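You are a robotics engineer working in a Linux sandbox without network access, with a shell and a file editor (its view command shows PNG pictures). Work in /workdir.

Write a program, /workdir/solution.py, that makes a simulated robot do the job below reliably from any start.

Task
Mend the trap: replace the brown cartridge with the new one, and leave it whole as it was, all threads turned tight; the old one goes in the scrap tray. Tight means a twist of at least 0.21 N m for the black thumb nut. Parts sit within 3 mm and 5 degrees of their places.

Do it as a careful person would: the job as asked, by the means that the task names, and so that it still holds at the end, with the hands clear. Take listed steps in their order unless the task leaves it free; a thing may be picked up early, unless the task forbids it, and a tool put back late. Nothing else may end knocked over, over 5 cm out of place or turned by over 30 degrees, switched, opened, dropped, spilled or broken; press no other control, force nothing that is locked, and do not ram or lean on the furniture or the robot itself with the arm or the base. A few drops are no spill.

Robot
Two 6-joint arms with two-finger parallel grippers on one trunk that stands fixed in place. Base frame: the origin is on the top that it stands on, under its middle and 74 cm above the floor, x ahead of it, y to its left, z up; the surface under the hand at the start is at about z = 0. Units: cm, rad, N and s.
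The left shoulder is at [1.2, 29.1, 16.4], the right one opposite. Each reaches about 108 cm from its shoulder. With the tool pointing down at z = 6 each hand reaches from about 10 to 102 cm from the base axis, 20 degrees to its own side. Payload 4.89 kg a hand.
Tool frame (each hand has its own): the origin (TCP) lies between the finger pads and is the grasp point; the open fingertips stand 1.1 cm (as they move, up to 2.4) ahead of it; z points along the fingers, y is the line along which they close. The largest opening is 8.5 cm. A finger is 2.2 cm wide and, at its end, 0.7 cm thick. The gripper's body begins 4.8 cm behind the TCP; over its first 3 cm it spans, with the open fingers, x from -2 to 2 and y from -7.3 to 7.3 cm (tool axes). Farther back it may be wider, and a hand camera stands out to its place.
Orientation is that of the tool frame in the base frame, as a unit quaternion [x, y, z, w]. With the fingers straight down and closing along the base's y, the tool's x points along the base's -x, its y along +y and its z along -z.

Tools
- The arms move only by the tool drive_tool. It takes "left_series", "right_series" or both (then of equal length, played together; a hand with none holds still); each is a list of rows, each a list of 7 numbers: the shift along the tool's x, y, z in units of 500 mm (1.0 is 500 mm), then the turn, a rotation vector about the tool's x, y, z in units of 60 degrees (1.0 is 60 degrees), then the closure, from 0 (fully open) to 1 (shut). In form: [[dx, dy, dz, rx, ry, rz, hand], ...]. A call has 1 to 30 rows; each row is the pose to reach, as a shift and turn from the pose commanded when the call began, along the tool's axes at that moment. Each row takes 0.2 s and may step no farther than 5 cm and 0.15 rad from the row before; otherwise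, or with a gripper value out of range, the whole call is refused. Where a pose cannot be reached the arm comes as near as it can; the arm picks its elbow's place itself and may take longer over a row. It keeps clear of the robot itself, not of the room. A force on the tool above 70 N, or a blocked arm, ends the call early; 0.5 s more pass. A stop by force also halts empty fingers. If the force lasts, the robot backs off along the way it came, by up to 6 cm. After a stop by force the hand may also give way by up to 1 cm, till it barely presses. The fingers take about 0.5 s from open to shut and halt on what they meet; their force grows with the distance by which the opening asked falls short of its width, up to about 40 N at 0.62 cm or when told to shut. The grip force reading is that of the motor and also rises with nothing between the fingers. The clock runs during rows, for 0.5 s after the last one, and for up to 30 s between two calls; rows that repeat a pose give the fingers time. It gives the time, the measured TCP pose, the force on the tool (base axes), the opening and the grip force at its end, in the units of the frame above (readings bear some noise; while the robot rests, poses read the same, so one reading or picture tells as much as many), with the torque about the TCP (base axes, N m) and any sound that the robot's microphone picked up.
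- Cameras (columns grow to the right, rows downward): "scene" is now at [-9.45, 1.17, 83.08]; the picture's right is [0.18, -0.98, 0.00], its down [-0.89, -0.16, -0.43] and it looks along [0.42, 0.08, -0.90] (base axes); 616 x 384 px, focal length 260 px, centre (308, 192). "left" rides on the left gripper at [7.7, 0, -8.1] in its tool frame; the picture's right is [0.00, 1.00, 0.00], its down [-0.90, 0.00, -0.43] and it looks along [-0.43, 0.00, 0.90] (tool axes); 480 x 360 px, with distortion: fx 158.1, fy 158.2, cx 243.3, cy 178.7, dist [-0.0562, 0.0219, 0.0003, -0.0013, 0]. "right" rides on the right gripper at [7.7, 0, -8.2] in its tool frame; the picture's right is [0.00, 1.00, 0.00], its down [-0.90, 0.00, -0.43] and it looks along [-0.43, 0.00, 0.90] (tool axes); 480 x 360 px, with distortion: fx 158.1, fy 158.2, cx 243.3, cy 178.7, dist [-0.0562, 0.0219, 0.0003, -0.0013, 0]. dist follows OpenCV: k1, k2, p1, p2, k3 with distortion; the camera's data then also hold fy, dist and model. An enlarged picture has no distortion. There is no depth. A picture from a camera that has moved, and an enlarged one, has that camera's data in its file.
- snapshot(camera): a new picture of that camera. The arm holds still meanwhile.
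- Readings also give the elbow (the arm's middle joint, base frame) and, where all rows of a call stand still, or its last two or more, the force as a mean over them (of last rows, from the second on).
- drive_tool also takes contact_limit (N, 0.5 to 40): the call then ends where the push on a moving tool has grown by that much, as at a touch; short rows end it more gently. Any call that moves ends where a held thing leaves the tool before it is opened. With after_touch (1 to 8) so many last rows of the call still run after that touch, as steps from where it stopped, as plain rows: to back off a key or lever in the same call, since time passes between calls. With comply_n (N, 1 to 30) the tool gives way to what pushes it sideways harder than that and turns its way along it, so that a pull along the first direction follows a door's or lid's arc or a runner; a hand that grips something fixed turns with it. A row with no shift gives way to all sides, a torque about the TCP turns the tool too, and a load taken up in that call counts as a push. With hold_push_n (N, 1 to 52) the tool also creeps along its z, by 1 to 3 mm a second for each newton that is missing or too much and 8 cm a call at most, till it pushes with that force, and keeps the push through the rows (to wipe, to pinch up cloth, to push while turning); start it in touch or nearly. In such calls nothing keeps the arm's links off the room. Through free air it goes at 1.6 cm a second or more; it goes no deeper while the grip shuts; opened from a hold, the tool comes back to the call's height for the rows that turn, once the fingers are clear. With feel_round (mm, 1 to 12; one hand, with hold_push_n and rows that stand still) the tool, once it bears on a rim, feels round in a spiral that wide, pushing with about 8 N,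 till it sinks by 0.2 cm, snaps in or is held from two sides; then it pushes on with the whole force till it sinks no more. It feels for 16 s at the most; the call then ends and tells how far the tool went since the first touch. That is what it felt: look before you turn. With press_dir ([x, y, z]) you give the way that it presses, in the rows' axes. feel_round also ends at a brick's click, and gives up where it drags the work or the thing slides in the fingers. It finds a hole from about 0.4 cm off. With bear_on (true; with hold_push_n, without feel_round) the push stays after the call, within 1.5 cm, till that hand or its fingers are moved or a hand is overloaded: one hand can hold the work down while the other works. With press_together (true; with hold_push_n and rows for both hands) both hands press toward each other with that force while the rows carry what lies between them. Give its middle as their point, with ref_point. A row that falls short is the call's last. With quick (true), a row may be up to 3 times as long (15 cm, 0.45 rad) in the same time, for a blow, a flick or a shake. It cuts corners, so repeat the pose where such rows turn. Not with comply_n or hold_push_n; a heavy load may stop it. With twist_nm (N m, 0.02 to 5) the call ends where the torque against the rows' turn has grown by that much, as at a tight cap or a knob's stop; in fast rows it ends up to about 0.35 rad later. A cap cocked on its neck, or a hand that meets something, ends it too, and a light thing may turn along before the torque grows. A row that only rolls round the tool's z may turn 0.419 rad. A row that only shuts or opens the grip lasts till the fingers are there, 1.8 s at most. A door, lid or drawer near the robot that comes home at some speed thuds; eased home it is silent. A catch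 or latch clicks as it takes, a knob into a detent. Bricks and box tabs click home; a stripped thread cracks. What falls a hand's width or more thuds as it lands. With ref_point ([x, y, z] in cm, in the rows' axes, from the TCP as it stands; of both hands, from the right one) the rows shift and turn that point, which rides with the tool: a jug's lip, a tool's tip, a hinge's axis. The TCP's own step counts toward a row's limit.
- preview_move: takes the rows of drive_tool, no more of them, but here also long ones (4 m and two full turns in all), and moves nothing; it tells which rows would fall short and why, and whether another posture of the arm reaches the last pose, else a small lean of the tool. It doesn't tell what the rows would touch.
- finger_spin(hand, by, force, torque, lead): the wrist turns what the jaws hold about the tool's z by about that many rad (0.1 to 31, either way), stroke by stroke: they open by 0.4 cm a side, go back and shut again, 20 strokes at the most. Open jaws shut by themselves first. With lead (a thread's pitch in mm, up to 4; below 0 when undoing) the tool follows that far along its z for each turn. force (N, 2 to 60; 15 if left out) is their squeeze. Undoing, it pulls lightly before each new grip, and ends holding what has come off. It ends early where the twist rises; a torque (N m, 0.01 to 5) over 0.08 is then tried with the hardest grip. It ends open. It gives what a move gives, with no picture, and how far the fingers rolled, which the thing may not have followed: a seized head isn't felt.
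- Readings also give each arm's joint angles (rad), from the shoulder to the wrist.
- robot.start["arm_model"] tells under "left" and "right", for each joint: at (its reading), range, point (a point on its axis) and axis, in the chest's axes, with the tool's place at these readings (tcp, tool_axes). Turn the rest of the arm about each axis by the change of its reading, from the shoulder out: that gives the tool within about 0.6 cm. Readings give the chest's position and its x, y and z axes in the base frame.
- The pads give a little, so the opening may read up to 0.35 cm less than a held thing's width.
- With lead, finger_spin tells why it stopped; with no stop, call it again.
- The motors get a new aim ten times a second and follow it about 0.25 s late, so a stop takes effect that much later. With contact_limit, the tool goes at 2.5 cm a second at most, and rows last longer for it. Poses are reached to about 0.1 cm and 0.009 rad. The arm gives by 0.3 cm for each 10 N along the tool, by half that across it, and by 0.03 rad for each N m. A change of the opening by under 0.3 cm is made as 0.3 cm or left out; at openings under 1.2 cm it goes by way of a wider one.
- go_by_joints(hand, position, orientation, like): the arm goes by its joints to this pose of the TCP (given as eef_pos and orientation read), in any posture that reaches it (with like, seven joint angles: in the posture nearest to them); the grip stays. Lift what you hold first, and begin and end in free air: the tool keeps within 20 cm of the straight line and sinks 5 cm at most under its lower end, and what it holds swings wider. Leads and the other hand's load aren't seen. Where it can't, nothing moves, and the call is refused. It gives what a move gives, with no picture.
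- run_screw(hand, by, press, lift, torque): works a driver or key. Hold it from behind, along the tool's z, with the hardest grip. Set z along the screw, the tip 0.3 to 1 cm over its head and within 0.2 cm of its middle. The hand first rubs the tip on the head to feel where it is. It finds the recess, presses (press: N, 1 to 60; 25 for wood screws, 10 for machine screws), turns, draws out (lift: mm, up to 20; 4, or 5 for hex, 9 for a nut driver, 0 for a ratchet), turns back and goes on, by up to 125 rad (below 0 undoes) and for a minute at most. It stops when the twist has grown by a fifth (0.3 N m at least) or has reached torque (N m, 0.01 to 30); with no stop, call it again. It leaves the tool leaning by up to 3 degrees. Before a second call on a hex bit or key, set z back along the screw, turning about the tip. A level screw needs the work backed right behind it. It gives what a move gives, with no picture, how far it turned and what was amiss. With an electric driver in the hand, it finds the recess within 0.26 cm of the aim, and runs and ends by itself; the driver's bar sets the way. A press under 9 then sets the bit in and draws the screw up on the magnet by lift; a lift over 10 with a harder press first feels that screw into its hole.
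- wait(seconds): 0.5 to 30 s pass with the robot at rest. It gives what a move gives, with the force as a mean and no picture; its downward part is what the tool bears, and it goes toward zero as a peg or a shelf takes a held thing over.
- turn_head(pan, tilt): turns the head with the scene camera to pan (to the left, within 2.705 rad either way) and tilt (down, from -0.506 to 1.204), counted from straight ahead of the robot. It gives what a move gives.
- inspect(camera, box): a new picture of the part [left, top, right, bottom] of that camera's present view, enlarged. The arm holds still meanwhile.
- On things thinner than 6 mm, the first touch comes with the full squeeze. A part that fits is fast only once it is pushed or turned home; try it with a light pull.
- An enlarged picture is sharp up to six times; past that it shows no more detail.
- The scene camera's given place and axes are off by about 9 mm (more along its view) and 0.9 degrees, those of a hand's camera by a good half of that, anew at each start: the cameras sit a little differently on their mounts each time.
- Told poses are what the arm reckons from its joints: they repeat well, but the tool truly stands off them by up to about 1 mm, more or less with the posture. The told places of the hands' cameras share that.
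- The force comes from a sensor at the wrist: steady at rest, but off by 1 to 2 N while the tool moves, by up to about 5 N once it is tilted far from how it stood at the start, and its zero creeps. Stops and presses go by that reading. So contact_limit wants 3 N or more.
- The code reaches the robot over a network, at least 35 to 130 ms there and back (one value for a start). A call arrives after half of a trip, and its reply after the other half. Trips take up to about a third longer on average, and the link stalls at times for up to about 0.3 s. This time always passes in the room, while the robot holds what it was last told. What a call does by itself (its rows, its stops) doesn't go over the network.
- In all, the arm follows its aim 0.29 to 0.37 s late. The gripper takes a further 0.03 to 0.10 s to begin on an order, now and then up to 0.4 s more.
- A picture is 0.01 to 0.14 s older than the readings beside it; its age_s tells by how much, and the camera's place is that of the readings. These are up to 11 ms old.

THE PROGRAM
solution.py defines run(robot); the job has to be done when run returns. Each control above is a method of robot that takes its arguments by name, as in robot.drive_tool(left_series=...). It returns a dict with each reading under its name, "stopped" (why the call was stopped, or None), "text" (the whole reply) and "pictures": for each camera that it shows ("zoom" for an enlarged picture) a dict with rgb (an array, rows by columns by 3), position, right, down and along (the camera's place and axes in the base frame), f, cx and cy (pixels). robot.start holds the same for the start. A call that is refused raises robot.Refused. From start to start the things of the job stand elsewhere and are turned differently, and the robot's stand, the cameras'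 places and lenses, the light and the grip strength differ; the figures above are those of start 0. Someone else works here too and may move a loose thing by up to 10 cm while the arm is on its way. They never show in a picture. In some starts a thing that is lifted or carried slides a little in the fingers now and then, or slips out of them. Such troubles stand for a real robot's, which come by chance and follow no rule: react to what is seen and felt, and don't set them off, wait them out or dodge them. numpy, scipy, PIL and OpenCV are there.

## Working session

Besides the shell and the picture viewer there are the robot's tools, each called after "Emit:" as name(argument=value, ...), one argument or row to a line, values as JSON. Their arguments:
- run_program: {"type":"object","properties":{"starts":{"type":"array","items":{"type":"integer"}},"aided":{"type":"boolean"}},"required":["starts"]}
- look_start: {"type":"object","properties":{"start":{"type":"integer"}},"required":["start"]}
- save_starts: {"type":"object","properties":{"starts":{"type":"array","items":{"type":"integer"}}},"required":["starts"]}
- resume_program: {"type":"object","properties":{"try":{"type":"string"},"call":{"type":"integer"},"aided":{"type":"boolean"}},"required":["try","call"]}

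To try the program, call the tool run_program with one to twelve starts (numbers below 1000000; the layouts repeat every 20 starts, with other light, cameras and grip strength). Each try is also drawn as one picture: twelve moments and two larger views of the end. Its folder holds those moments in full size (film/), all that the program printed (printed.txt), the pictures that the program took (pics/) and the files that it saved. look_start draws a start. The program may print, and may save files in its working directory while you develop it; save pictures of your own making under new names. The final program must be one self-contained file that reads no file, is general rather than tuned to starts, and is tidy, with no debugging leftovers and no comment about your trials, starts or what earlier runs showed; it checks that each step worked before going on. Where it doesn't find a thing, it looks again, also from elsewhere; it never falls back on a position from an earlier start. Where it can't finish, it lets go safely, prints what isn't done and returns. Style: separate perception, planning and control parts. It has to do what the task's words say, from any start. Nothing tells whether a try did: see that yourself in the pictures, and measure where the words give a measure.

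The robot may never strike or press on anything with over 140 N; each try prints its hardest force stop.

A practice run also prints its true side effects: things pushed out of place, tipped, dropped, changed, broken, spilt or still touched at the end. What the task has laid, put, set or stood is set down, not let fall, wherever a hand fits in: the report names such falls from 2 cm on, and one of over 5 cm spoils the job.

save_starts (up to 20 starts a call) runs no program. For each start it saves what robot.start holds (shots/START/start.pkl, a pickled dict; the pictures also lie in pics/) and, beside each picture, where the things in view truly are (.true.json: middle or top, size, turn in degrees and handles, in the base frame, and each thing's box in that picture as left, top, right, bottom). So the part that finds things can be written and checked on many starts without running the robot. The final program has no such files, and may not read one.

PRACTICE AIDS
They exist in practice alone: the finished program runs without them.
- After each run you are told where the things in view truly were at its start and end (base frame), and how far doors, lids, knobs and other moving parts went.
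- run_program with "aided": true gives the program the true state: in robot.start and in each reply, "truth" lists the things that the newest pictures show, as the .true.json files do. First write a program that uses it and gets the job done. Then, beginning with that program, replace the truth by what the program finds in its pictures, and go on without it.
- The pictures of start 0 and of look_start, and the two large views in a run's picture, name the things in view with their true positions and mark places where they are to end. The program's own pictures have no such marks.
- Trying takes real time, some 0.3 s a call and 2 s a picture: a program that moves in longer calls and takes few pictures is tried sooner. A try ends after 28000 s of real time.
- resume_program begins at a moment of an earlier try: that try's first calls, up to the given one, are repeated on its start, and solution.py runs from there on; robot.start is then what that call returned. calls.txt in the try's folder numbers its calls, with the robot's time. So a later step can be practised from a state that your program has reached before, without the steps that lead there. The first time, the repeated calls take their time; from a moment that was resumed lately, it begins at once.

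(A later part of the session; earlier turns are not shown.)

View /workdir/tmp/sheet_scene0.png

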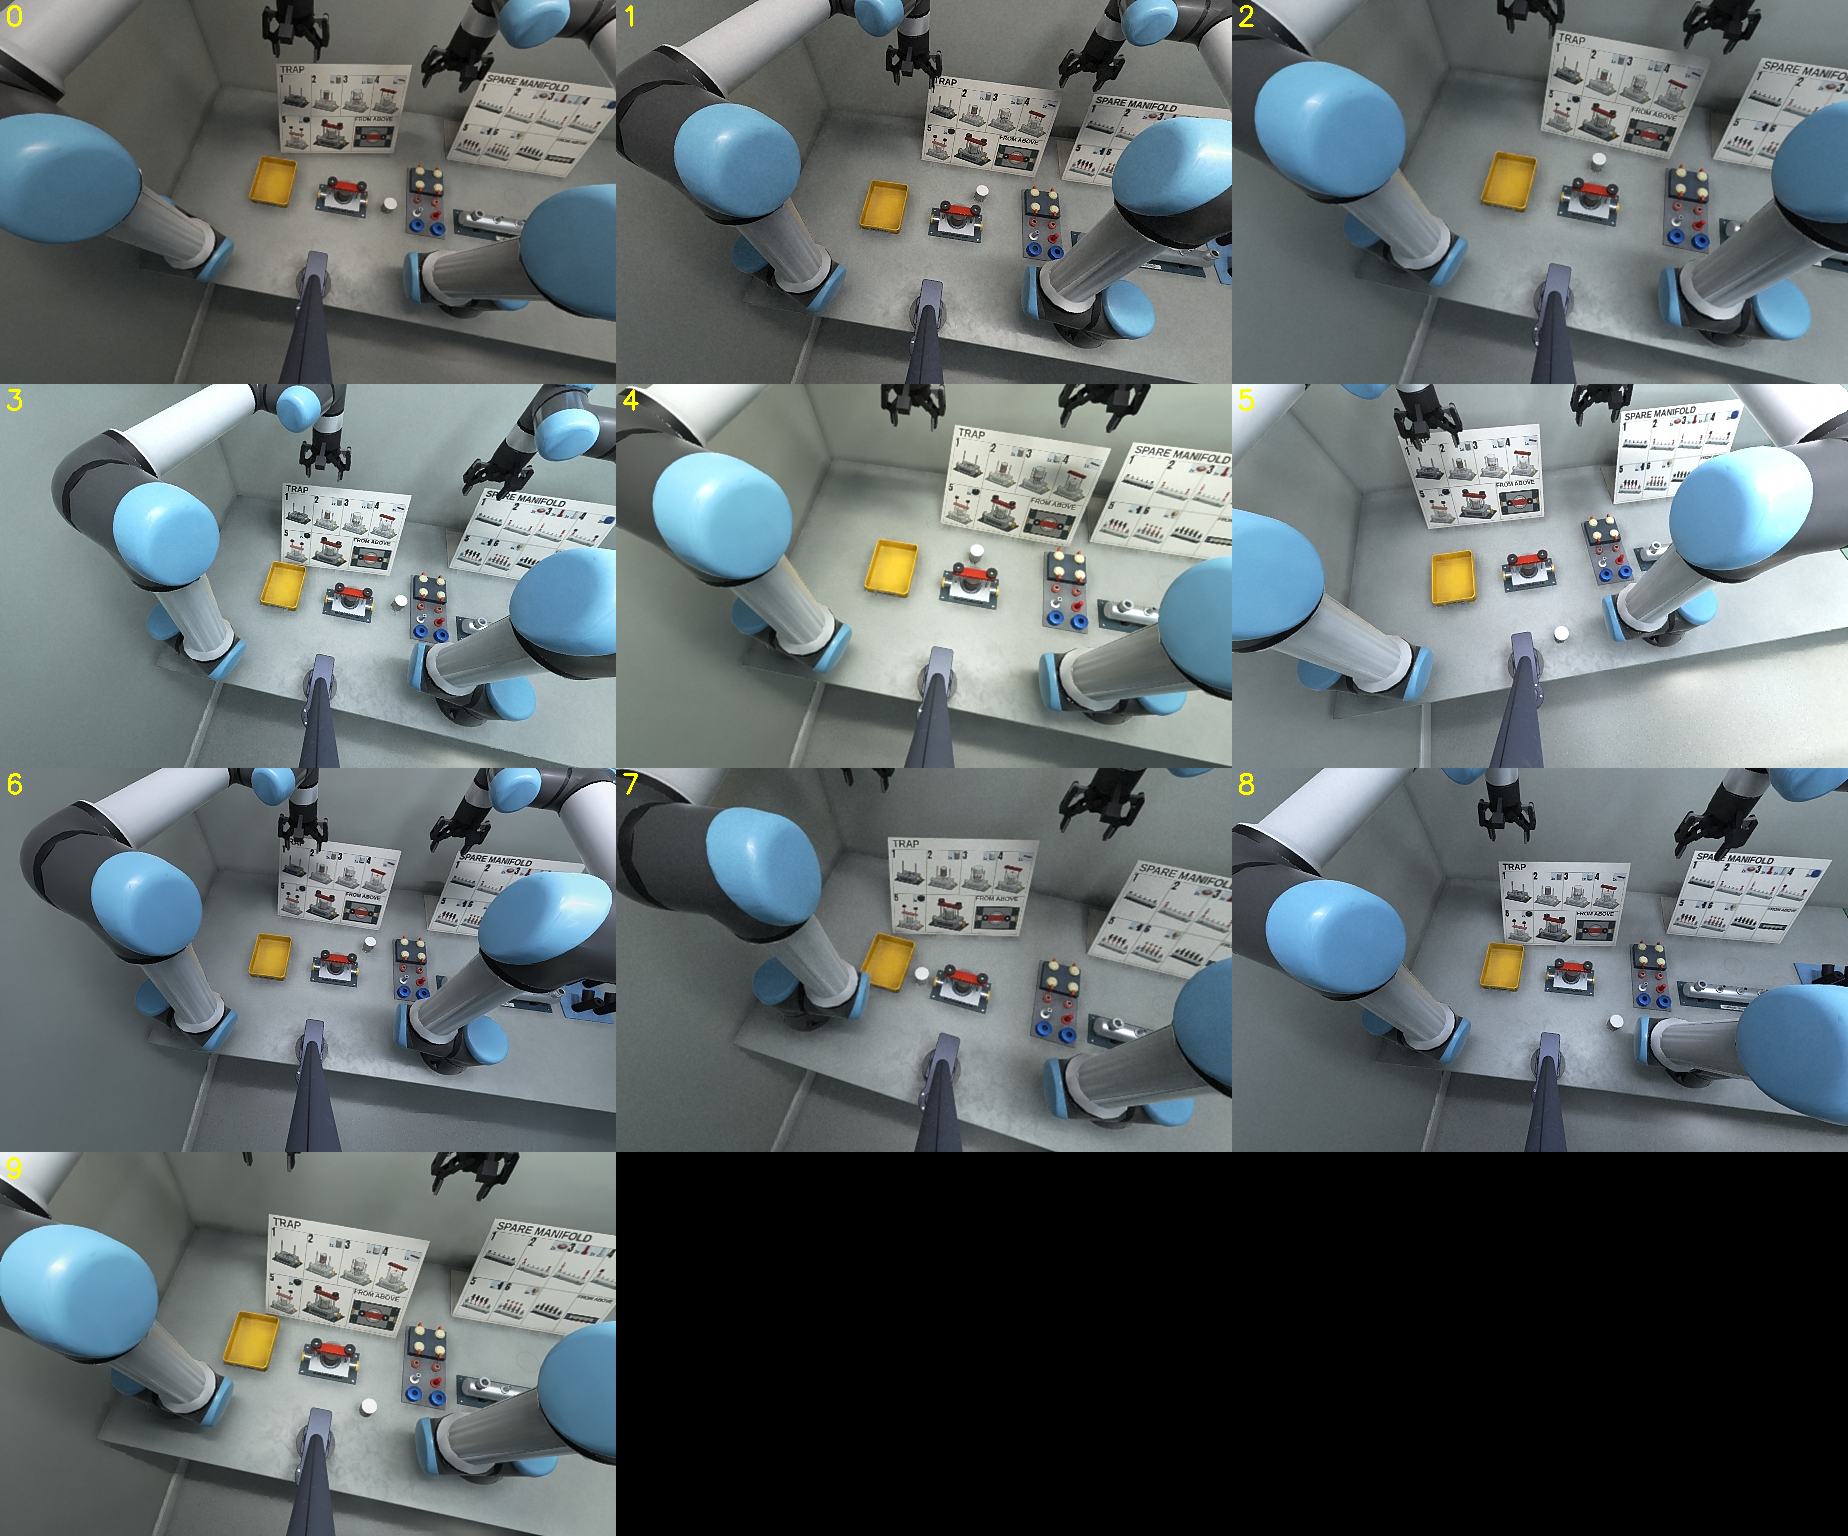

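View /workdir/tmp/sheet_scene1.png

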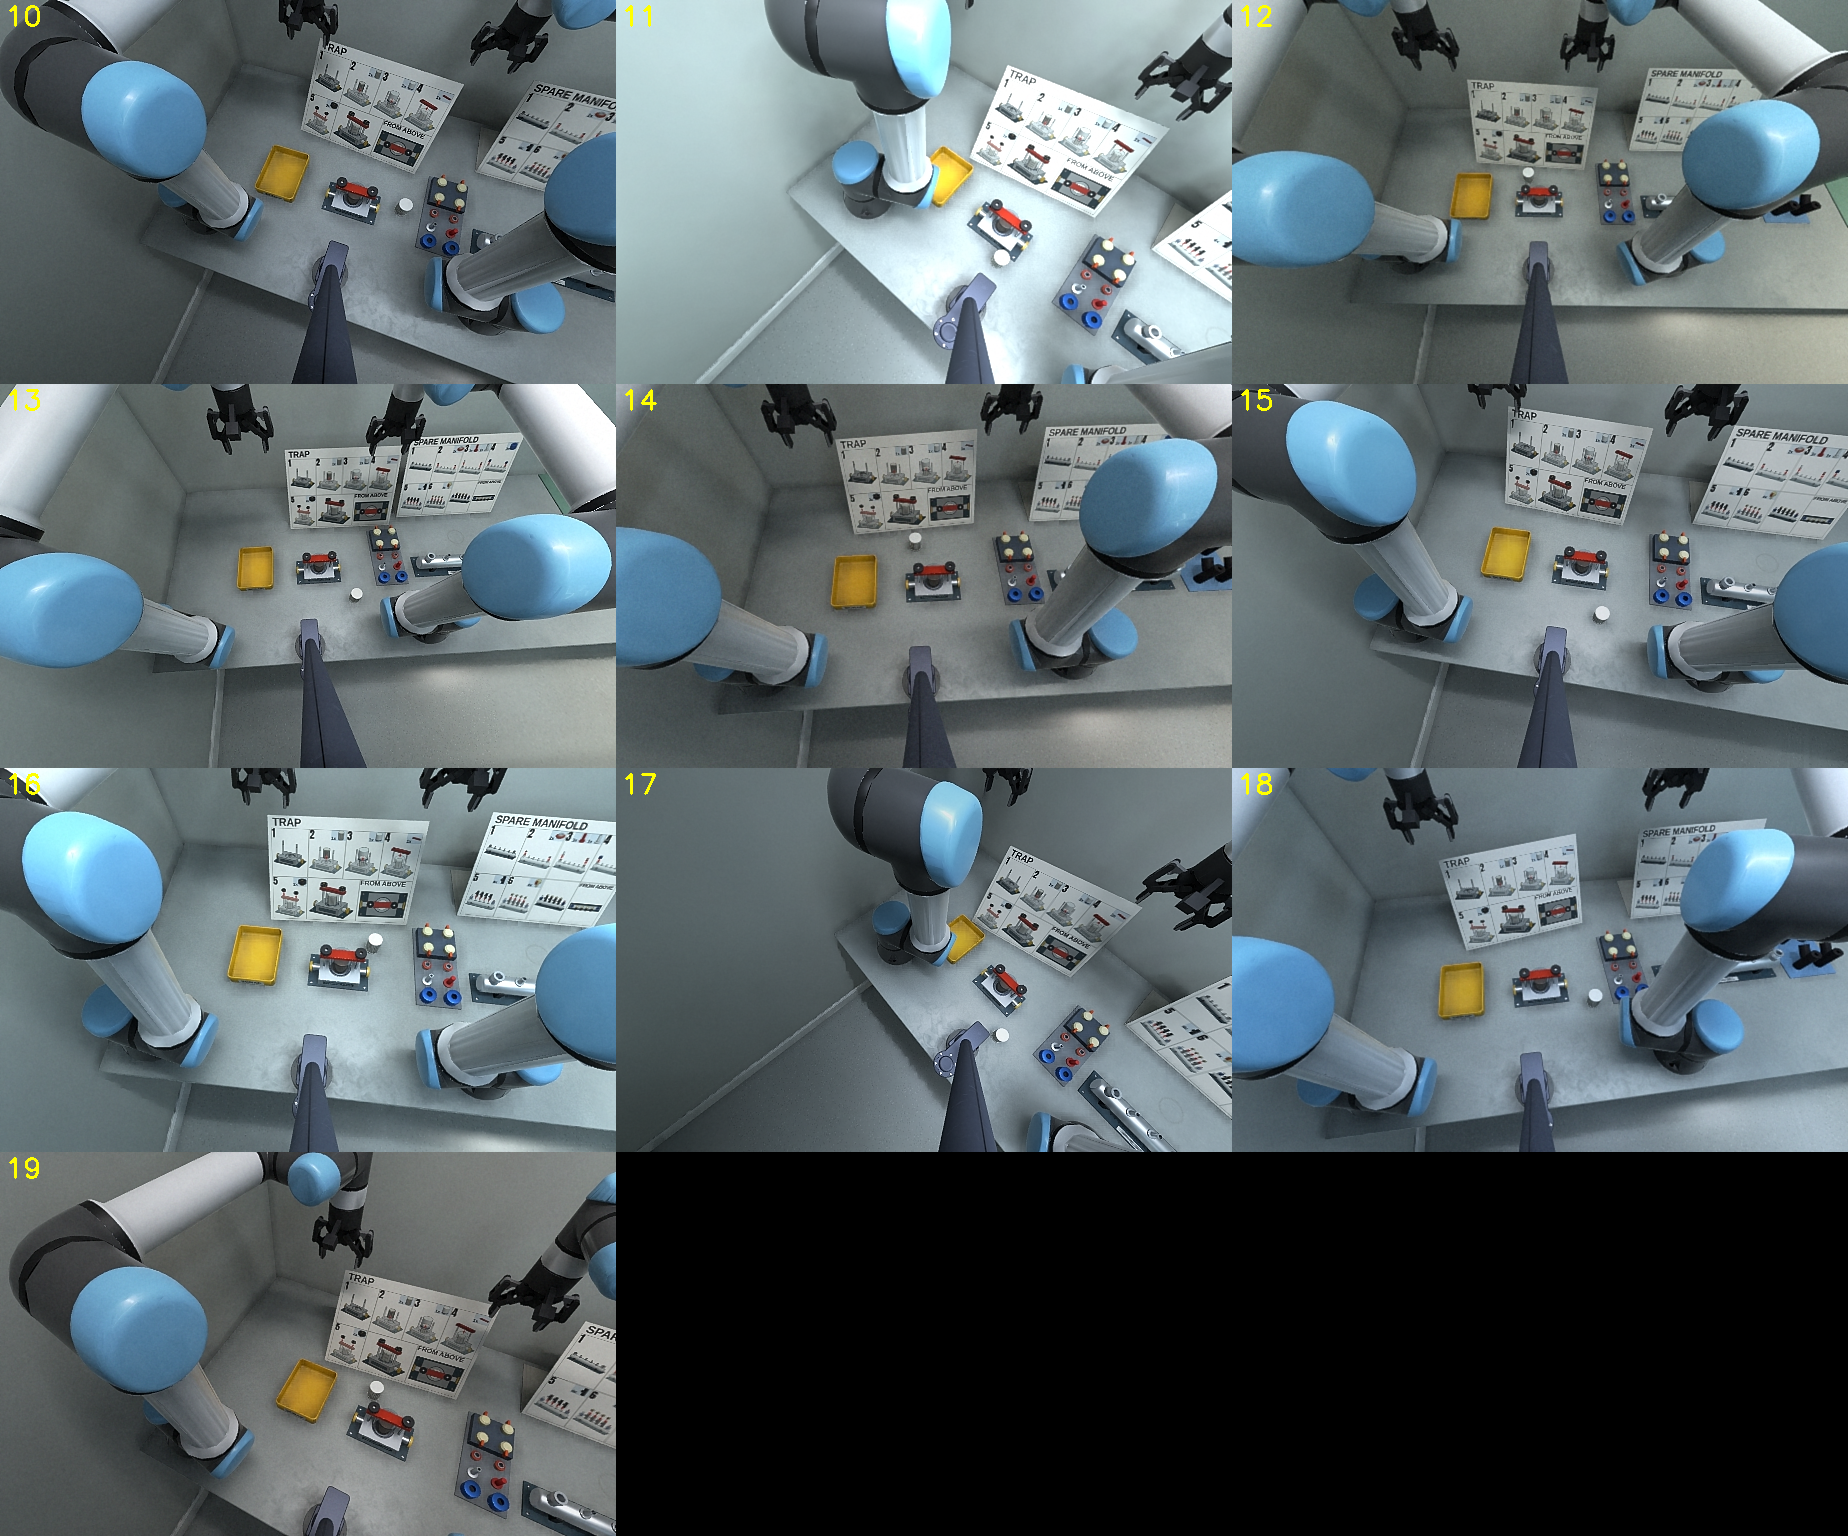

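```bash
cd /workdir; cat > solution.py <<'E'
import numpy as np, cv2
from scipy.spatial.transform import Rotation as R
def save(n,r,c='zoom'):
    cv2.imwrite(n+'.png',r['pictures'][c]['rgb'][:,:,::-1])
    print(n,{k:v for k,v in r['pictures'][c].items() if k!='rgb'},r['pictures'][c]['rgb'].shape)
def run(robot):
    print([a for a in dir(robot) if not a.startswith('_')])
    r=robot.inspect(camera='scene',box=[270,58,420,160]); save('leaf',r)
    print(r['text'])
    r=robot.inspect(camera='scene',box=[274,70,346,116]); save('leaf1',r)
    r=robot.inspect(camera='scene',box=[340,70,416,116]); save('leaf2',r)
    r=robot.inspect(camera='scene',box=[274,110,350,156]); save('leaf3',r)
    r=robot.inspect(camera='scene',box=[340,110,416,156]); save('leaf4',r)
    r=robot.inspect(camera='scene',box=[305,165,405,225]); save('trap',r)
    r=robot.inspect(camera='left',box=[85,20,205,100]); save('trapl',r)
    r=robot.drive_tool(right_series=[[0.05,0,0,0,0,0,0],[0.1,0,0,0,0,0,0]])
    print(r['text']); print(r.keys(), r['pictures'].keys())
E
```

```text
(no output)
```

Emit:
run_program(
  starts=[0],
  aided=true,
)

```text
start 0: the program ran to its end; ended at 2 s after 8 calls; force stops 0; side effects: none; picture: runs/002_start0/film.png
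truly, at the start (base frame, cm): new cartridge middle [28.0, -20.1, 2.8], turned 31.0 degrees; clear trap hood middle [28.5, -5.0, 6.8], turned -90.0 degrees; red clamp bar middle [28.5, -5.0, 10.9], turned -90.0 degrees; black thumb nut middle [28.5, -0.6, 12.4], turned -90.0 degrees; black thumb nut middle [28.5, -9.4, 12.4], turned -90.0 degrees; brown cartridge middle [28.5, -5.0, 6.1], turned -90.0 degrees; scrap tray top [30.5, 19.0, 0.4], turned -90.0 degrees; cream stem knob middle [43.5, -30.0, 2.8], turned 90.0 degrees; cream stem knob middle [43.5, -36.0, 2.8], turned 90.0 degrees; cream stem knob middle [36.9, -30.0, 2.8], turned -90.0 degrees; cream stem knob middle [36.9, -36.0, 2.8], turned -90.0 degrees; leaflet middle [56.9, 0.9, 13.3], turned -80.0 degrees; fittings board middle [33.5, -33.0, 1.5], turned -90.0 degrees; centring ring middle [32.9, -30.0, 1.8], turned -90.0 degrees; centring ring middle [32.9, -36.0, 1.8], turned -90.0 degrees; hose nipple middle [28.3, -30.0, 2.6], turned -90.0 degrees
truly, at the end (base frame, cm): new cartridge middle [28.0, -20.1, 2.8], turned 31.0 degrees; clear trap hood middle [28.5, -5.0, 6.8], turned -90.0 degrees; red clamp bar middle [28.5, -5.0, 10.9], turned -90.0 degrees; black thumb nut middle [28.5, -0.6, 12.4], turned -90.0 degrees; black thumb nut middle [28.5, -9.4, 12.4], turned -90.0 degrees; brown cartridge middle [28.5, -5.0, 6.1], turned -90.0 degrees; scrap tray top [30.5, 19.0, 0.4], turned -90.0 degrees; cream stem knob middle [43.5, -30.0, 2.8], turned 90.0 degrees; cream stem knob middle [36.9, -30.0, 2.8], turned -90.0 degrees; cream stem knob middle [43.5, -36.0, 2.8], turned 90.0 degrees; cream stem knob middle [36.9, -36.0, 2.8], turned -90.0 degrees; fittings board middle [33.5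, -33.0, 1.5], turned -90.0 degrees; centring ring middle [32.9, -30.0, 1.8], turned -90.0 degrees; centring ring middle [32.9, -36.0, 1.8], turned -90.0 degrees; hose nipple middle [28.3, -30.0, 2.6], turned -90.0 degrees; leaflet middle [56.9, 0.9, 13.3], turned -80.0 degrees
ay([-9.45,  1.17, 83.08]), 'right': array([ 0.1763, -0.9843,  0.    ]), 'down': array([-0.8902, -0.1594, -0.4267]), 'along': array([ 0.42  ,  0.0752, -0.9044]), 'f': 2108.6, 'cx': -259.4, 'cy': 994.4, 'age_s': 0.041} (384, 616, 3)
leaf3 {'position': array([-9.45,  1.17, 83.08]), 'right': array([ 0.1763, -0.9843,  0.    ]), 'down': array([-0.8902, -0.1594, -0.4267]), 'along': array([ 0.42  ,  0.0752, -0.9044]), 'f': 2108.6, 'cx': 275.6, 'cy': 670.2, 'age_s': 0.03} (384, 616, 3)
leaf4 {'position': array([-9.45,  1.17, 83.08]), 'right': array([ 0.1763, -0.9843,  0.    ]), 'down': array([-0.8902, -0.1594, -0.4267]), 'along': array([ 0.42  ,  0.0752, -0.9044]), 'f': 2108.6, 'cx': -259.4, 'cy': 670.2, 'age_s': 0.043} (384, 616, 3)
trap {'position': array([-9.45,  1.17, 83.08]), 'right': array([ 0.1763, -0.9843,  0.    ]), 'down': array([-0.8902, -0.1594, -0.4267]), 'along': array([ 0.42  ,  0.0752, -0.9044]), 'f': 1602.5, 'cx': 18.5, 'cy': 173.5, 'age_s': 0.033} (384, 616, 3)
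trapl {'position': array([37.99, 13.06, 48.41]), 'right': array([-0.0014,  1.    ,  0.    ]), 'down': array([0.9039, 0.0013, 0.4278]), 'along': array([ 4.278e-01,  6.000e-04, -9.039e-01]), 'f': 608.6, 'cx': 629.4, 'cy': 649.5, 'age_s': 0.026} (358, 480, 3)
time: 1.7
left_eef_pos: [45.65, 13.05, 40.23]
left_orientation: [-0.001, 1.0, 0.0, -0.001]
left_contact_force: [-0.1, 0.0, -0.1]
left_torque: [0.0, 0.0, 0.0]
left_width: 8.52
left_finger_force: 0.1
left_joint angles: [0.353, -0.037, 0.0, 1.464, 1.428, 1.569, 0.354]
left_elbow: [4.28, 41.89, 58.9]
right_eef_pos: [45.39, -24.54, 33.47]
right_orientation: [0.0, 1.0, 0.0, 0.001]
right_contact_force: [0.0, 0.7, 0.4]
right_torque: [-0.11, -0.01, 0.0]
right_width: 8.52
right_finger_force: 0.0
right_joint angles: [0.101, -0.195, 0.0, 1.778, 1.585, 1.571, 0.101]
right_elbow: [-2.3, -42.1, 58.12]
right joints allow a turn about the tool's z of: [2.967, -3.142]
chest position: [0.01, -0.0, 16.4]
chest axes: [[1.0, 0.0, 0.0], [0.0, 1.0, 0.0], [0.0, 0.0, 1.0]]
head pan, tilt: [0.178, 1.129]
dict_keys(['stopped', 'text', 'time', 'left_eef_pos', 'left_orientation', 'left_contact_force', 'left_torque', 'left_width', 'left_finger_force', 'left_joint angles', 'left_elbow', 'right_eef_pos', 'right_orientation', 'right_contact_force', 'right_torque', 'right_width', 'right_finger_force', 'right_joint angles', 'right_elbow', "right joints allow a turn about the tool's z of", 'chest position', 'chest axes', 'head pan, tilt', 'truth', 'pictures']) dict_keys([])
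```

```bash
cd /workdir; ls -R runs | head -60; cd runs/002_start0; cat calls.txt; python3 -c "
import cv2,numpy as np
L=lambda n:cv2.imread(n+'.png')
cv2.imwrite('/workdir/tmp/a.png',np.vstack([np.hstack([L('leaf1'),L('leaf2')]),np.hstack([L('leaf3'),L('leaf4')]),np.hstack([L('trap'),cv2.resize(L('trapl'),(616,384))])]))"
```

```text
runs:
002_start0

runs/002_start0:
calls.txt
film
film.png
leaf.png
leaf1.png
leaf2.png
leaf3.png
leaf4.png
pics
printed.txt
solution.py
trap.png
trapl.png

runs/002_start0/film:
00_0s.png
01_0s.png
02_0s.png
03_0s.png
04_0s.png
05_0s.png
06_2s.png
07_2s.png
08_2s.png
09_2s.png
10_2s.png
11_2s.png

runs/002_start0/pics:
000_left.json
000_left.png
000_right.json
000_right.png
000_scene.json
000_scene.png
001_zoom.json
001_zoom.png
002_zoom.json
002_zoom.png
003_zoom.json
003_zoom.png
004_zoom.json
004_zoom.png
005_zoom.json
005_zoom.png
006_zoom.json
006_zoom.png
007_zoom.json
007_zoom.png
1 0.1 s inspect
2 0.1 s inspect
3 0.2 s inspect
4 0.3 s inspect
5 0.4 s inspect
6 0.5 s inspect
7 0.6 s inspect
8 1.7 s drive_tool
```

View /workdir/tmp/a.png

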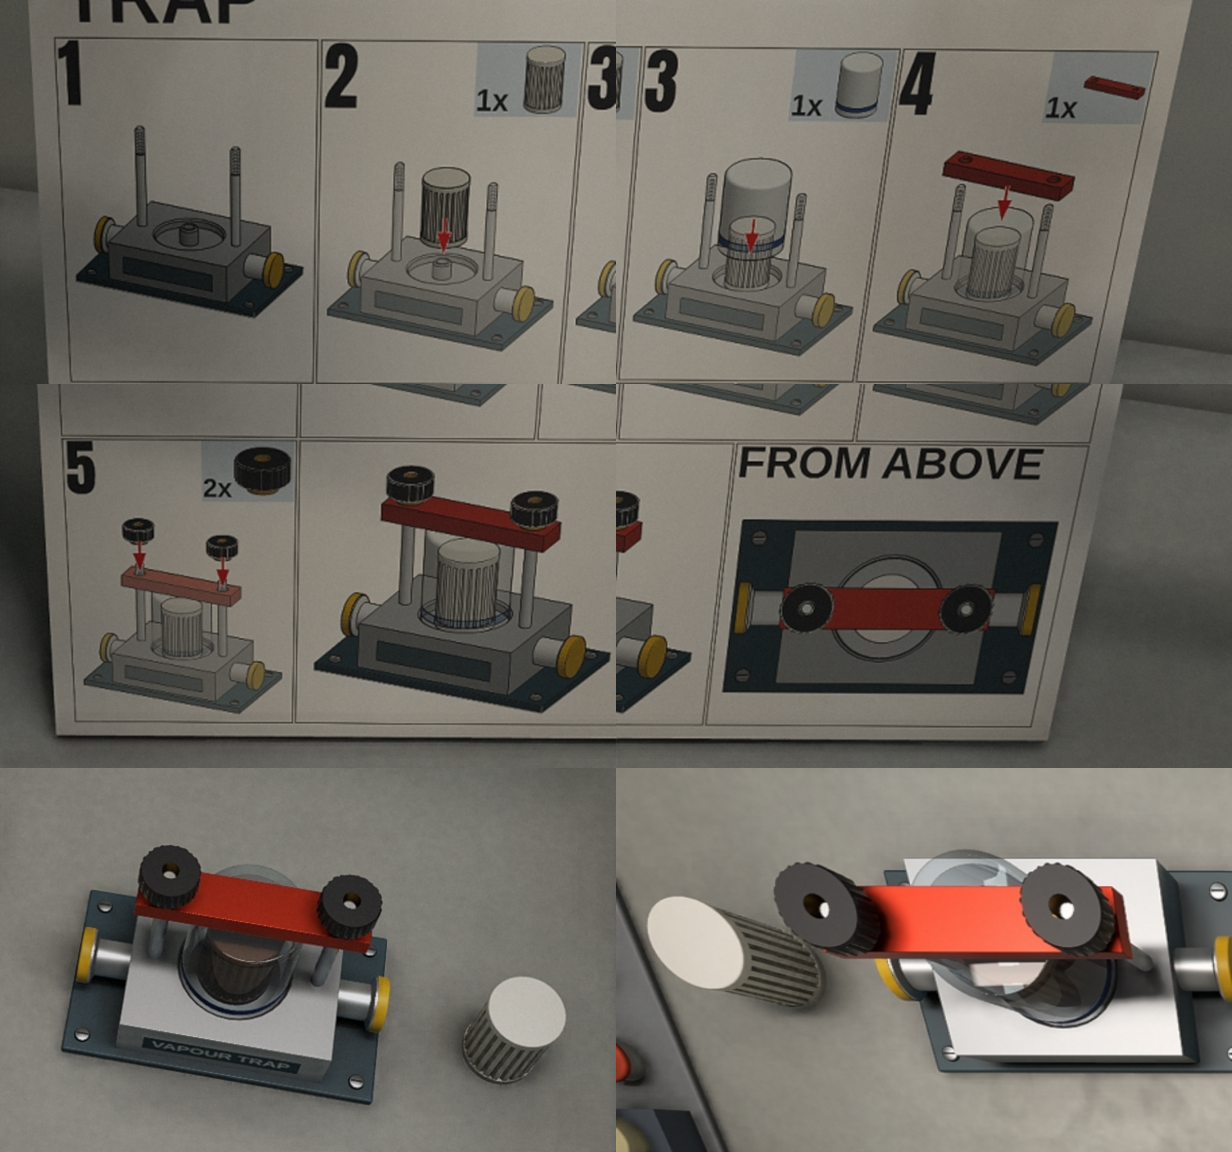

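```bash
cd /workdir; mkdir -p dev; cat > dev/base.py <<'E'
import numpy as np, cv2, json
from scipy.spatial.transform import Rotation as R
DOWN = R.from_quat([0, 1, 0, 0])
def upright(yaw): return R.from_euler('z', yaw) * DOWN
class Arm:
    def __init__(s, robot, side):
        s.robot, s.side = robot, side
        s.truth = []
        s.note(robot.start)
        s.closure = float(np.clip(1 - s.width / 8.5, 0, 1)) if s.grip < 5 else 1.0
    def note(s, r):
        s.last = r
        if s.side + '_eef_pos' in r:
            s.pos = np.array(r[s.side + '_eef_pos'], float)
            s.rot = R.from_quat(r[s.side + '_orientation'])
            s.width = r[s.side + '_width']; s.grip = r[s.side + '_finger_force']
            s.force = np.array(r[s.side + '_contact_force']); s.torque = np.array(r[s.side + '_torque'])
        if r.get('truth'): s.truth = r['truth']
        return r
    @property
    def yaw(s): return (s.rot * DOWN.inv()).as_rotvec()[2]
    def show(s, tag=''):
        print(f"{tag:14s} t={s.last['time']} pos={s.pos} rv={np.round((s.rot*DOWN.inv()).as_rotvec(),3)} w={s.width} g={s.grip} F={s.force} T={s.torque} stop={s.last['stopped']}")
        extra=[l for l in s.last['text'].split('\n') if not l.startswith(('left_','right_','chest','head','time'))]
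        if extra: print('      ',extra)
    def drive(s, rows, **kw):
        return s.note(s.robot.drive_tool(**{s.side + '_series': [[float(v) for v in r] for r in rows]}, **kw))
    def rows(s, pos, rot, step=4.0, closure=None):
        d = s.rot.inv().apply(np.asarray(pos, float) - s.pos)
        w = (s.rot.inv() * rot).as_rotvec()
        n = int(max(1, np.ceil(np.linalg.norm(d) / step), np.ceil(np.linalg.norm(w) / 0.14)))
        c = s.closure if closure is None else closure
        return [[*(d * k / n / 50), *(w * k / n / np.radians(60)), c] for k in range(1, n + 1)]
    def move(s, pos, yaw=None, step=4.0, fine=False, rot=None, **kw):
        rot = rot if rot is not None else upright(s.yaw if yaw is None else yaw)
        while True:
            rows = s.rows(pos, rot, step)
            r = s.drive(rows[:29]+[rows[:29][-1]], **kw)
            if len(rows) <= 29 or r['stopped']: break
        if fine and not r['stopped']:
            for _ in range(3):
                if np.linalg.norm(s.pos - pos) < 0.03: break
                s.drive(s.rows(pos, rot, step)*2)
        return r
    def jaws(s, width):
        s.closure = float(np.clip(1 - width / 8.5, 0, 1))
        return s.drive([[0] * 6 + [s.closure]] * 2)
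    def zoom(s, pt, half, name=None):
        cam = s.rot.inv().apply(np.asarray(pt) - s.pos) - [7.7, 0, -8.1]
        z = cam @ [-0.428, 0, 0.904]
        u = 243.3 + 158.1 * cam[1] / z; v = 178.7 + 158.1 * (cam @ [-0.904, 0, -0.428]) / z
        h = max(30, 158.1 * half / z); w = h * 4 / 3
        u = np.clip(u, w, 480 - w); v = np.clip(v, h, 360 - h)
        r = s.note(s.robot.inspect(camera=s.side, box=[int(u - w), int(v - h), int(u + w), int(v + h)]))
        return r['pictures']['zoom']
    def snap(s): return s.note(s.robot.snapshot(camera=s.side))['pictures'][s.side]
def things(t,name):
    if isinstance(t,dict): t=t.get('things',t)
    return [x for x in t if x['name']==name]
E
cat > dev/e1.py <<'E'
def run(robot):
    print(type(robot.start['truth']), str(robot.start['truth'])[:400])
    a = Arm(robot,'left')
    T=np.array([28.5,-5,0.])
    a.move([a.pos[0],a.pos[1],max(a.pos[2],34)],0); a.show('up')
    a.move(T+[0,0,34],0); a.show('over')
    a.snap()
    for yaw in (0,1.57,-1.57,0):
        a.move(T+[0,0,20],yaw,fine=True); a.show('look')
        a.zoom(T+[0,0,11],6)
    N=T+[0,4.4,0]
    for w in (7,6,5,4,3,2,1,0,5):
        a.jaws(w); a.show(f'jaws{w}')
    a.move(N+[0,0,18],0,fine=True); a.show('above')
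    a.move(N+[0,0,14.2],0,fine=True,contact_limit=5); a.show('at')
    a.zoom(N+[0,0,12],3)
    a.jaws(0); a.show('grip')
    a.zoom(N+[0,0,12],3)
    for i in range(3):
        r=a.note(robot.finger_spin(hand='left',by=-6.28,lead=-1.25,force=20,torque=0.6)); a.show('spin'); print(r['text'])
        a.zoom(N+[0,0,12],3); print(things(a.truth,'black thumb nut'))
E
cat dev/base.py dev/e1.py > solution.py
```

```text
(no output)
```

Emit:
run_program(
  starts=[0],
  aided=true,
)

```text
start 0: the program ran to its end; ended at 157 s after 47 calls; force stops 0; side effects: none; picture: runs/003_start0/film.png
truly, at the start (base frame, cm): new cartridge middle [28.0, -20.1, 2.8], turned 31.0 degrees; clear trap hood middle [28.5, -5.0, 6.8], turned -90.0 degrees; red clamp bar middle [28.5, -5.0, 10.9], turned -90.0 degrees; black thumb nut middle [28.5, -0.6, 12.4], turned -90.0 degrees; black thumb nut middle [28.5, -9.4, 12.4], turned -90.0 degrees; brown cartridge middle [28.5, -5.0, 6.1], turned -90.0 degrees; scrap tray top [30.5, 19.0, 0.4], turned -90.0 degrees; cream stem knob middle [43.5, -30.0, 2.8], turned 90.0 degrees; cream stem knob middle [43.5, -36.0, 2.8], turned 90.0 degrees; cream stem knob middle [36.9, -30.0, 2.8], turned -90.0 degrees; cream stem knob middle [36.9, -36.0, 2.8], turned -90.0 degrees; leaflet middle [56.9, 0.9, 13.3], turned -80.0 degrees; fittings board middle [33.5, -33.0, 1.5], turned -90.0 degrees; centring ring middle [32.9, -30.0, 1.8], turned -90.0 degrees; centring ring middle [32.9, -36.0, 1.8], turned -90.0 degrees; hose nipple middle [28.3, -30.0, 2.6], turned -90.0 degrees
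truly, at the end (base frame, cm): new cartridge middle [28.0, -20.1, 2.8], turned 31.0 degrees; clear trap hood middle [28.5, -5.0, 6.8], turned -90.0 degrees; red clamp bar middle [28.5, -5.0, 10.9], turned -90.0 degrees; black thumb nut middle [28.5, -0.6, 12.8], turned -90.0 degrees; black thumb nut middle [28.5, -9.4, 12.4], turned -90.0 degrees; brown cartridge middle [28.5, -5.0, 6.1], turned -90.0 degrees; scrap tray top [30.5, 19.0, 0.4], turned -90.0 degrees; scrap tray middle [30.5, 19.0, 2.0], turned -90.0 degrees; leaflet middle [56.9, 0.9, 13.3], turned -80.0 degrees; cream stem knob middle [43.5, -30.0, 2.8], turned 90.0 degrees; hose nipple middle [28.3, -30.0, 2.6], turned -90.0 degrees; knurled union nut middle [23.5, -29.7, 1.9], turned -90.0 degrees; centring ring middle [32.9, -30.0, 1.8], turned -90.0 degrees; cream stem knob middle [36.9, -30.0, 2.8], turned -90.0 degrees; cream stem knob middle [43.5, -36.0, 2.8], turned 90.0 degrees; cream stem knob middle [36.9, -36.0, 2.8], turned -90.0 degrees
0.3 -0.5  0.3] T=[ 0.07 -0.04 -0.01] stop=None
       ['fingers rolled: -6.283', 'strokes: 4']
time: 121.5
left_eef_pos: [28.47, -0.6, 14.48]
left_orientation: [-0.001, 1.0, 0.004, 0.009]
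left_contact_force: [-0.3, -0.5, 0.3]
left_mean force: [-0.43, -0.16, -0.01]
left_torque: [0.07, -0.04, -0.01]
left_width: 4.48
left_finger_force: 0.0
left_joint angles: [0.813, 0.063, 0.0, 2.049, 2.117, 1.588, 0.813]
left_elbow: [7.29, 39.59, 58.79]
right_eef_pos: [50.44, -24.57, 33.5]
right_orientation: [0.0, 1.0, 0.0, 0.0]
right_contact_force: [-0.1, -0.1, 0.0]
right_mean force: [0.16, -0.08, 0.0]
right_torque: [0.03, 0.0, 0.0]
right_width: 8.52
right_finger_force: 0.1
right_joint angles: [0.089, -0.079, 0.0, 1.677, 1.599, 1.571, 0.089]
right_elbow: [2.6, -41.61, 58.8]
chest position: [0.01, -0.0, 16.4]
chest axes: [[1.0, 0.0, 0.0], [0.0, 1.0, 0.0], [0.0, 0.0, 1.0]]
head pan, tilt: [0.178, 1.129]
fingers rolled: -6.283
strokes: 4
[{'name': 'black thumb nut', 'centre': [28.5, -0.6, 12.6], 'size': [3.0, 3.0, 1.8], 'yaw': -90.0, 'tilt': 0, 'foot_top_z': [11.7, 13.5]}, {'name': 'black thumb nut', 'centre': [28.5, -9.4, 12.4], 'size': [3.0, 3.0, 1.8], 'yaw': -90.0, 'tilt': 0, 'foot_top_z': [11.5, 13.3]}]
spin           t=156.7 pos=[28.48 -0.62 14.57] rv=[ 0.014 -0.016 -0.004] w=4.48 g=0.2 F=[-0.5 -0.1  0.4] T=[ 0.01 -0.07  0.  ] stop=None
       ['fingers rolled: -6.283', 'strokes: 4']
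time: 156.7
left_eef_pos: [28.48, -0.62, 14.57]
left_orientation: [0.002, 1.0, 0.007, 0.008]
left_contact_force: [-0.5, -0.1, 0.4]
left_mean force: [-0.3, -0.18, 0.09]
left_torque: [0.01, -0.07, 0.0]
left_width: 4.48
left_finger_force: 0.2
left_joint angles: [0.815, 0.065, 0.0, 2.044, 2.108, 1.592, 0.812]
left_elbow: [7.41, 39.49, 58.79]
right_eef_pos: [50.44, -24.57, 33.5]
right_orientation: [0.0, 1.0, 0.0, 0.0]
right_contact_force: [-0.1, -0.3, 0.2]
right_mean force: [0.15, -0.2, 0.08]
right_torque: [0.04, -0.02, 0.0]
right_width: 8.52
right_finger_force: 0.1
right_joint angles: [0.089, -0.079, 0.0, 1.677, 1.599, 1.571, 0.089]
right_elbow: [2.6, -41.61, 58.8]
chest position: [0.01, -0.0, 16.4]
chest axes: [[1.0, 0.0, 0.0], [0.0, 1.0, 0.0], [0.0, 0.0, 1.0]]
head pan, tilt: [0.178, 1.129]
fingers rolled: -6.283
strokes: 4
[{'name': 'black thumb nut', 'centre': [28.5, -0.6, 12.8], 'size': [3.0, 3.0, 1.8], 'yaw': -90.0, 'tilt': 0, 'foot_top_z': [11.9, 13.7]}, {'name': 'black thumb nut', 'centre': [28.5, -9.4, 12.4], 'size': [3.0, 3.0, 1.8], 'yaw': -90.0, 'tilt': 0, 'foot_top_z': [11.5, 13.3]}]
```

```bash
cd /workdir; grep -v -E '^(left_|right_|chest|head|time)' runs/003_start0/printed.txt | cut -c1-260; ls runs/003_start0/pics; cat > tmp/mont.py <<'E'
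import sys,cv2,numpy as np,os
def mont(files,cols,out,w=480):
    ims=[]
    for f in files:
        im=cv2.imread(f); h=int(w*0.75)
        s=min(w/im.shape[1],h/im.shape[0]); im=cv2.resize(im,None,fx=s,fy=s,interpolation=cv2.INTER_AREA)
        c=np.zeros((h,w,3),np.uint8); c[:im.shape[0],:im.shape[1]]=im[:h,:w]
        p=f.split('/'); cv2.putText(c,(p[1] if len(p)>2 else '')+' '+os.path.basename(f)[:-4],(3,14),0,0.45,(0,255,255),1); ims.append(c)
    while len(ims)%cols: ims.append(np.zeros_like(ims[0]))
    cv2.imwrite(out,np.vstack([np.hstack(ims[i:i+cols]) for i in range(0,len(ims),cols)]))
if __name__=='__main__':
    mont(sys.argv[3:],int(sys.argv[1]),'/workdir/tmp/a.png',int(sys.argv[2]))
E
python3 tmp/mont.py 4 480 $(ls runs/003_start0/pics/*.png | tail -n +4)
```

```text
<class 'list'> [{'name': 'new cartridge', 'centre': [28.0, -20.1, 2.8], 'size': [4.0, 4.0, 5.5], 'yaw': 31.0, 'tilt': 0, 'foot_top_z': [0.0, 5.5]}, {'name': 'clear trap hood', 'centre': [28.5, -5.0, 6.8], 'size': [5.8, 5.8, 7.0], 'yaw': -90.0, 'tilt': 0, 'foot
up             t=1.1 pos=[45.65 13.05 40.23] rv=[0.    0.002 0.002] w=8.52 g=0.1 F=[-0.1  0.1 -0.3] T=[-0.02 -0.02 -0.01] stop=None
       ["left joints allow a turn about the tool's z of: [3.316, -2.618]"]
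over           t=3.4 pos=[28.4  -4.99 33.99] rv=[0.002 0.    0.002] w=8.52 g=0.1 F=[0.4 0.2 0.6] T=[-0.03  0.06  0.  ] stop=None
       ["left joints allow a turn about the tool's z of: [3.84, -2.094]"]
look           t=8.5 pos=[28.52 -5.   19.95] rv=[0.004 0.006 0.002] w=8.52 g=0.0 F=[-0.2 -0.2  0.1] T=[ 0.02 -0.05  0.01] stop=None
       ["left joints allow a turn about the tool's z of: [3.84, -2.094]"]
look           t=15.2 pos=[28.55 -5.06 20.02] rv=[-0.002  0.002  1.568] w=8.52 g=0.1 F=[-0.5 -0.3 -0.2] T=[ 0.04 -0.07  0.01] stop=None
       ["left joints allow a turn about the tool's z of: [5.411, -0.524]"]
look           t=24.1 pos=[28.59 -5.06 20.04] rv=[ 0.002  0.004 -1.568] w=8.52 g=0.1 F=[ 0.2 -0.3  0.1] T=[ 0.02  0.02 -0.01] stop=None
       ["left joints allow a turn about the tool's z of: [2.269, -3.665]"]
look           t=28.6 pos=[28.51 -4.99 19.98] rv=[-0.006 -0.004 -0.006] w=8.52 g=0.0 F=[ 0.2 -0.2  0.3] T=[0.02 0.04 0.  ] stop=None
       ["left joints allow a turn about the tool's z of: [3.84, -2.094]"]
jaws7          t=29.9 pos=[28.51 -4.99 19.97] rv=[-0.006 -0.002 -0.006] w=7.04 g=0.0 F=[ 0.1 -0.2  0.1] T=[0.01 0.03 0.  ] stop=None
       ["left joints allow a turn about the tool's z of: [3.84, -2.094]"]
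jaws6          t=31.2 pos=[28.51 -4.99 19.97] rv=[-0.006 -0.002 -0.004] w=6.04 g=0.2 F=[ 0.2 -0.1 -0.2] T=[0.01 0.02 0.  ] stop=None
       ["left joints allow a turn about the tool's z of: [3.84, -2.094]"]
jaws5          t=32.5 pos=[28.51 -4.99 19.97] rv=[-0.006 -0.002 -0.004] w=5.04 g=0.1 F=[ 0.  -0.1  0.4] T=[0.01 0.01 0.  ] stop=None
       ["left joints allow a turn about the tool's z of: [3.84, -2.094]"]
jaws4          t=33.9 pos=[28.51 -4.99 19.97] rv=[-0.006 -0.002 -0.004] w=4.04 g=0.0 F=[ 0.1 -0.2 -0.3] T=[0.02 0.02 0.01] stop=None
       ["left joints allow a turn about the tool's z of: [3.84, -2.094]"]
jaws3          t=35.1 pos=[28.51 -4.99 19.97] rv=[-0.006 -0.002 -0.004] w=3.04 g=0.0 F=[ 0.4  0.1 -0.2] T=[-0.03  0.06  0.  ] stop=None
       ["left joints allow a turn about the tool's z of: [3.84, -2.094]"]
jaws2          t=36.5 pos=[28.51 -4.99 19.97] rv=[-0.006 -0.002 -0.004] w=2.04 g=0.1 F=[ 0.  -0.3  0.1] T=[0.02 0.01 0.01] stop=None
       ["left joints allow a turn about the tool's z of: [3.84, -2.094]"]
jaws1          t=37.8 pos=[28.51 -4.99 19.97] rv=[-0.006 -0.002 -0.004] w=1.04 g=0.2 F=[ 0.2 -0.5  0. ] T=[0.07 0.03 0.  ] stop=None
       ["left joints allow a turn about the tool's z of: [3.84, -2.094]"]
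jaws0          t=39.1 pos=[28.51 -4.99 19.97] rv=[-0.006 -0.002 -0.004] w=0.0 g=29.7 F=[ 0.2 -0.5  0.2] T=[0.05 0.03 0.01] stop=None
       ["left joints allow a turn about the tool's z of: [3.84, -2.094]"]
jaws5          t=40.6 pos=[28.51 -4.99 19.97] rv=[-0.006 -0.002 -0.004] w=4.96 g=0.1 F=[ 0.  -0.4 -0.1] T=[0.04 0.01 0.  ] stop=None
       ["left joints allow a turn about the tool's z of: [3.84, -2.094]"]
above          t=45.2 pos=[28.53 -0.62 18.01] rv=[-0.006 -0.002 -0.004] w=4.96 g=0.1 F=[-0.3 -0.2  0.6] T=[ 0.04 -0.05  0.  ] stop=None
       ["left joints allow a turn about the tool's z of: [3.84, -2.269]"]
at             t=50.9 pos=[28.56 -0.59 14.26] rv=[-0.004 -0.002  0.006] w=4.96 g=0.1 F=[-0.1 -0.3 -0.2] T=[ 0.03 -0.02  0.01] stop=None
       ["left joints allow a turn about the tool's z of: [3.84, -2.094]"]
grip           t=52.9 pos=[28.57 -0.6  14.28] rv=[-0.004 -0.002  0.006] w=3.0 g=39.9 F=[-0.4 -0.2  0.1] T=[ 0.03 -0.06  0.  ] stop=None
       ["left joints allow a turn about the tool's z of: [3.84, -2.094]"]
spin           t=87.0 pos=[28.41 -0.58 14.4 ] rv=[-0.006 -0.01   0.   ] w=4.48 g=0.0 F=[-0.3  0.4 -0.1] T=[-0.05 -0.06 -0.01] stop=None
       ['fingers rolled: -6.283', 'strokes: 4']
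fingers rolled: -6.283
strokes: 4
[{'name': 'black thumb nut', 'centre': [28.5, -0.6, 12.5], 'size': [3.0, 3.0, 1.8], 'yaw': -90.0, 'tilt': 0, 'foot_top_z': [11.6, 13.4]}, {'name': 'black thumb nut', 'centre': [28.5, -9.4, 12.4], 'size': [3.0, 3.0, 1.8], 'yaw': -90.0, 'tilt': 0, 'foot_top_z': 
spin           t=121.5 pos=[28.47 -0.6  14.48] rv=[ 0.008 -0.018  0.002] w=4.48 g=0.0 F=[-0.3 -0.5  0.3] T=[ 0.07 -0.04 -0.01] stop=None
       ['fingers rolled: -6.283', 'strokes: 4']
fingers rolled: -6.283
strokes: 4
[{'name': 'black thumb nut', 'centre': [28.5, -0.6, 12.6], 'size': [3.0, 3.0, 1.8], 'yaw': -90.0, 'tilt': 0, 'foot_top_z': [11.7, 13.5]}, {'name': 'black thumb nut', 'centre': [28.5, -9.4, 12.4], 'size': [3.0, 3.0, 1.8], 'yaw': -90.0, 'tilt': 0, 'foot_top_z': 
spin           t=156.7 pos=[28.48 -0.62 14.57] rv=[ 0.014 -0.016 -0.004] w=4.48 g=0.2 F=[-0.5 -0.1  0.4] T=[ 0.01 -0.07  0.  ] stop=None
       ['fingers rolled: -6.283', 'strokes: 4']
fingers rolled: -6.283
strokes: 4
[{'name': 'black thumb nut', 'centre': [28.5, -0.6, 12.8], 'size': [3.0, 3.0, 1.8], 'yaw': -90.0, 'tilt': 0, 'foot_top_z': [11.9, 13.7]}, {'name': 'black thumb nut', 'centre': [28.5, -9.4, 12.4], 'size': [3.0, 3.0, 1.8], 'yaw': -90.0, 'tilt': 0, 'foot_top_z': 
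000_left.json
000_left.png
000_right.json
000_right.png
000_scene.json
000_scene.png
003_left.json
003_left.png
009_zoom.json
009_zoom.png
015_zoom.json
015_zoom.png
021_zoom.json
021_zoom.png
025_zoom.json
025_zoom.png
047_zoom.json
047_zoom.png
049_zoom.json
049_zoom.png
052_zoom.json
052_zoom.png
055_zoom.json
055_zoom.png
058_zoom.json
058_zoom.png
```

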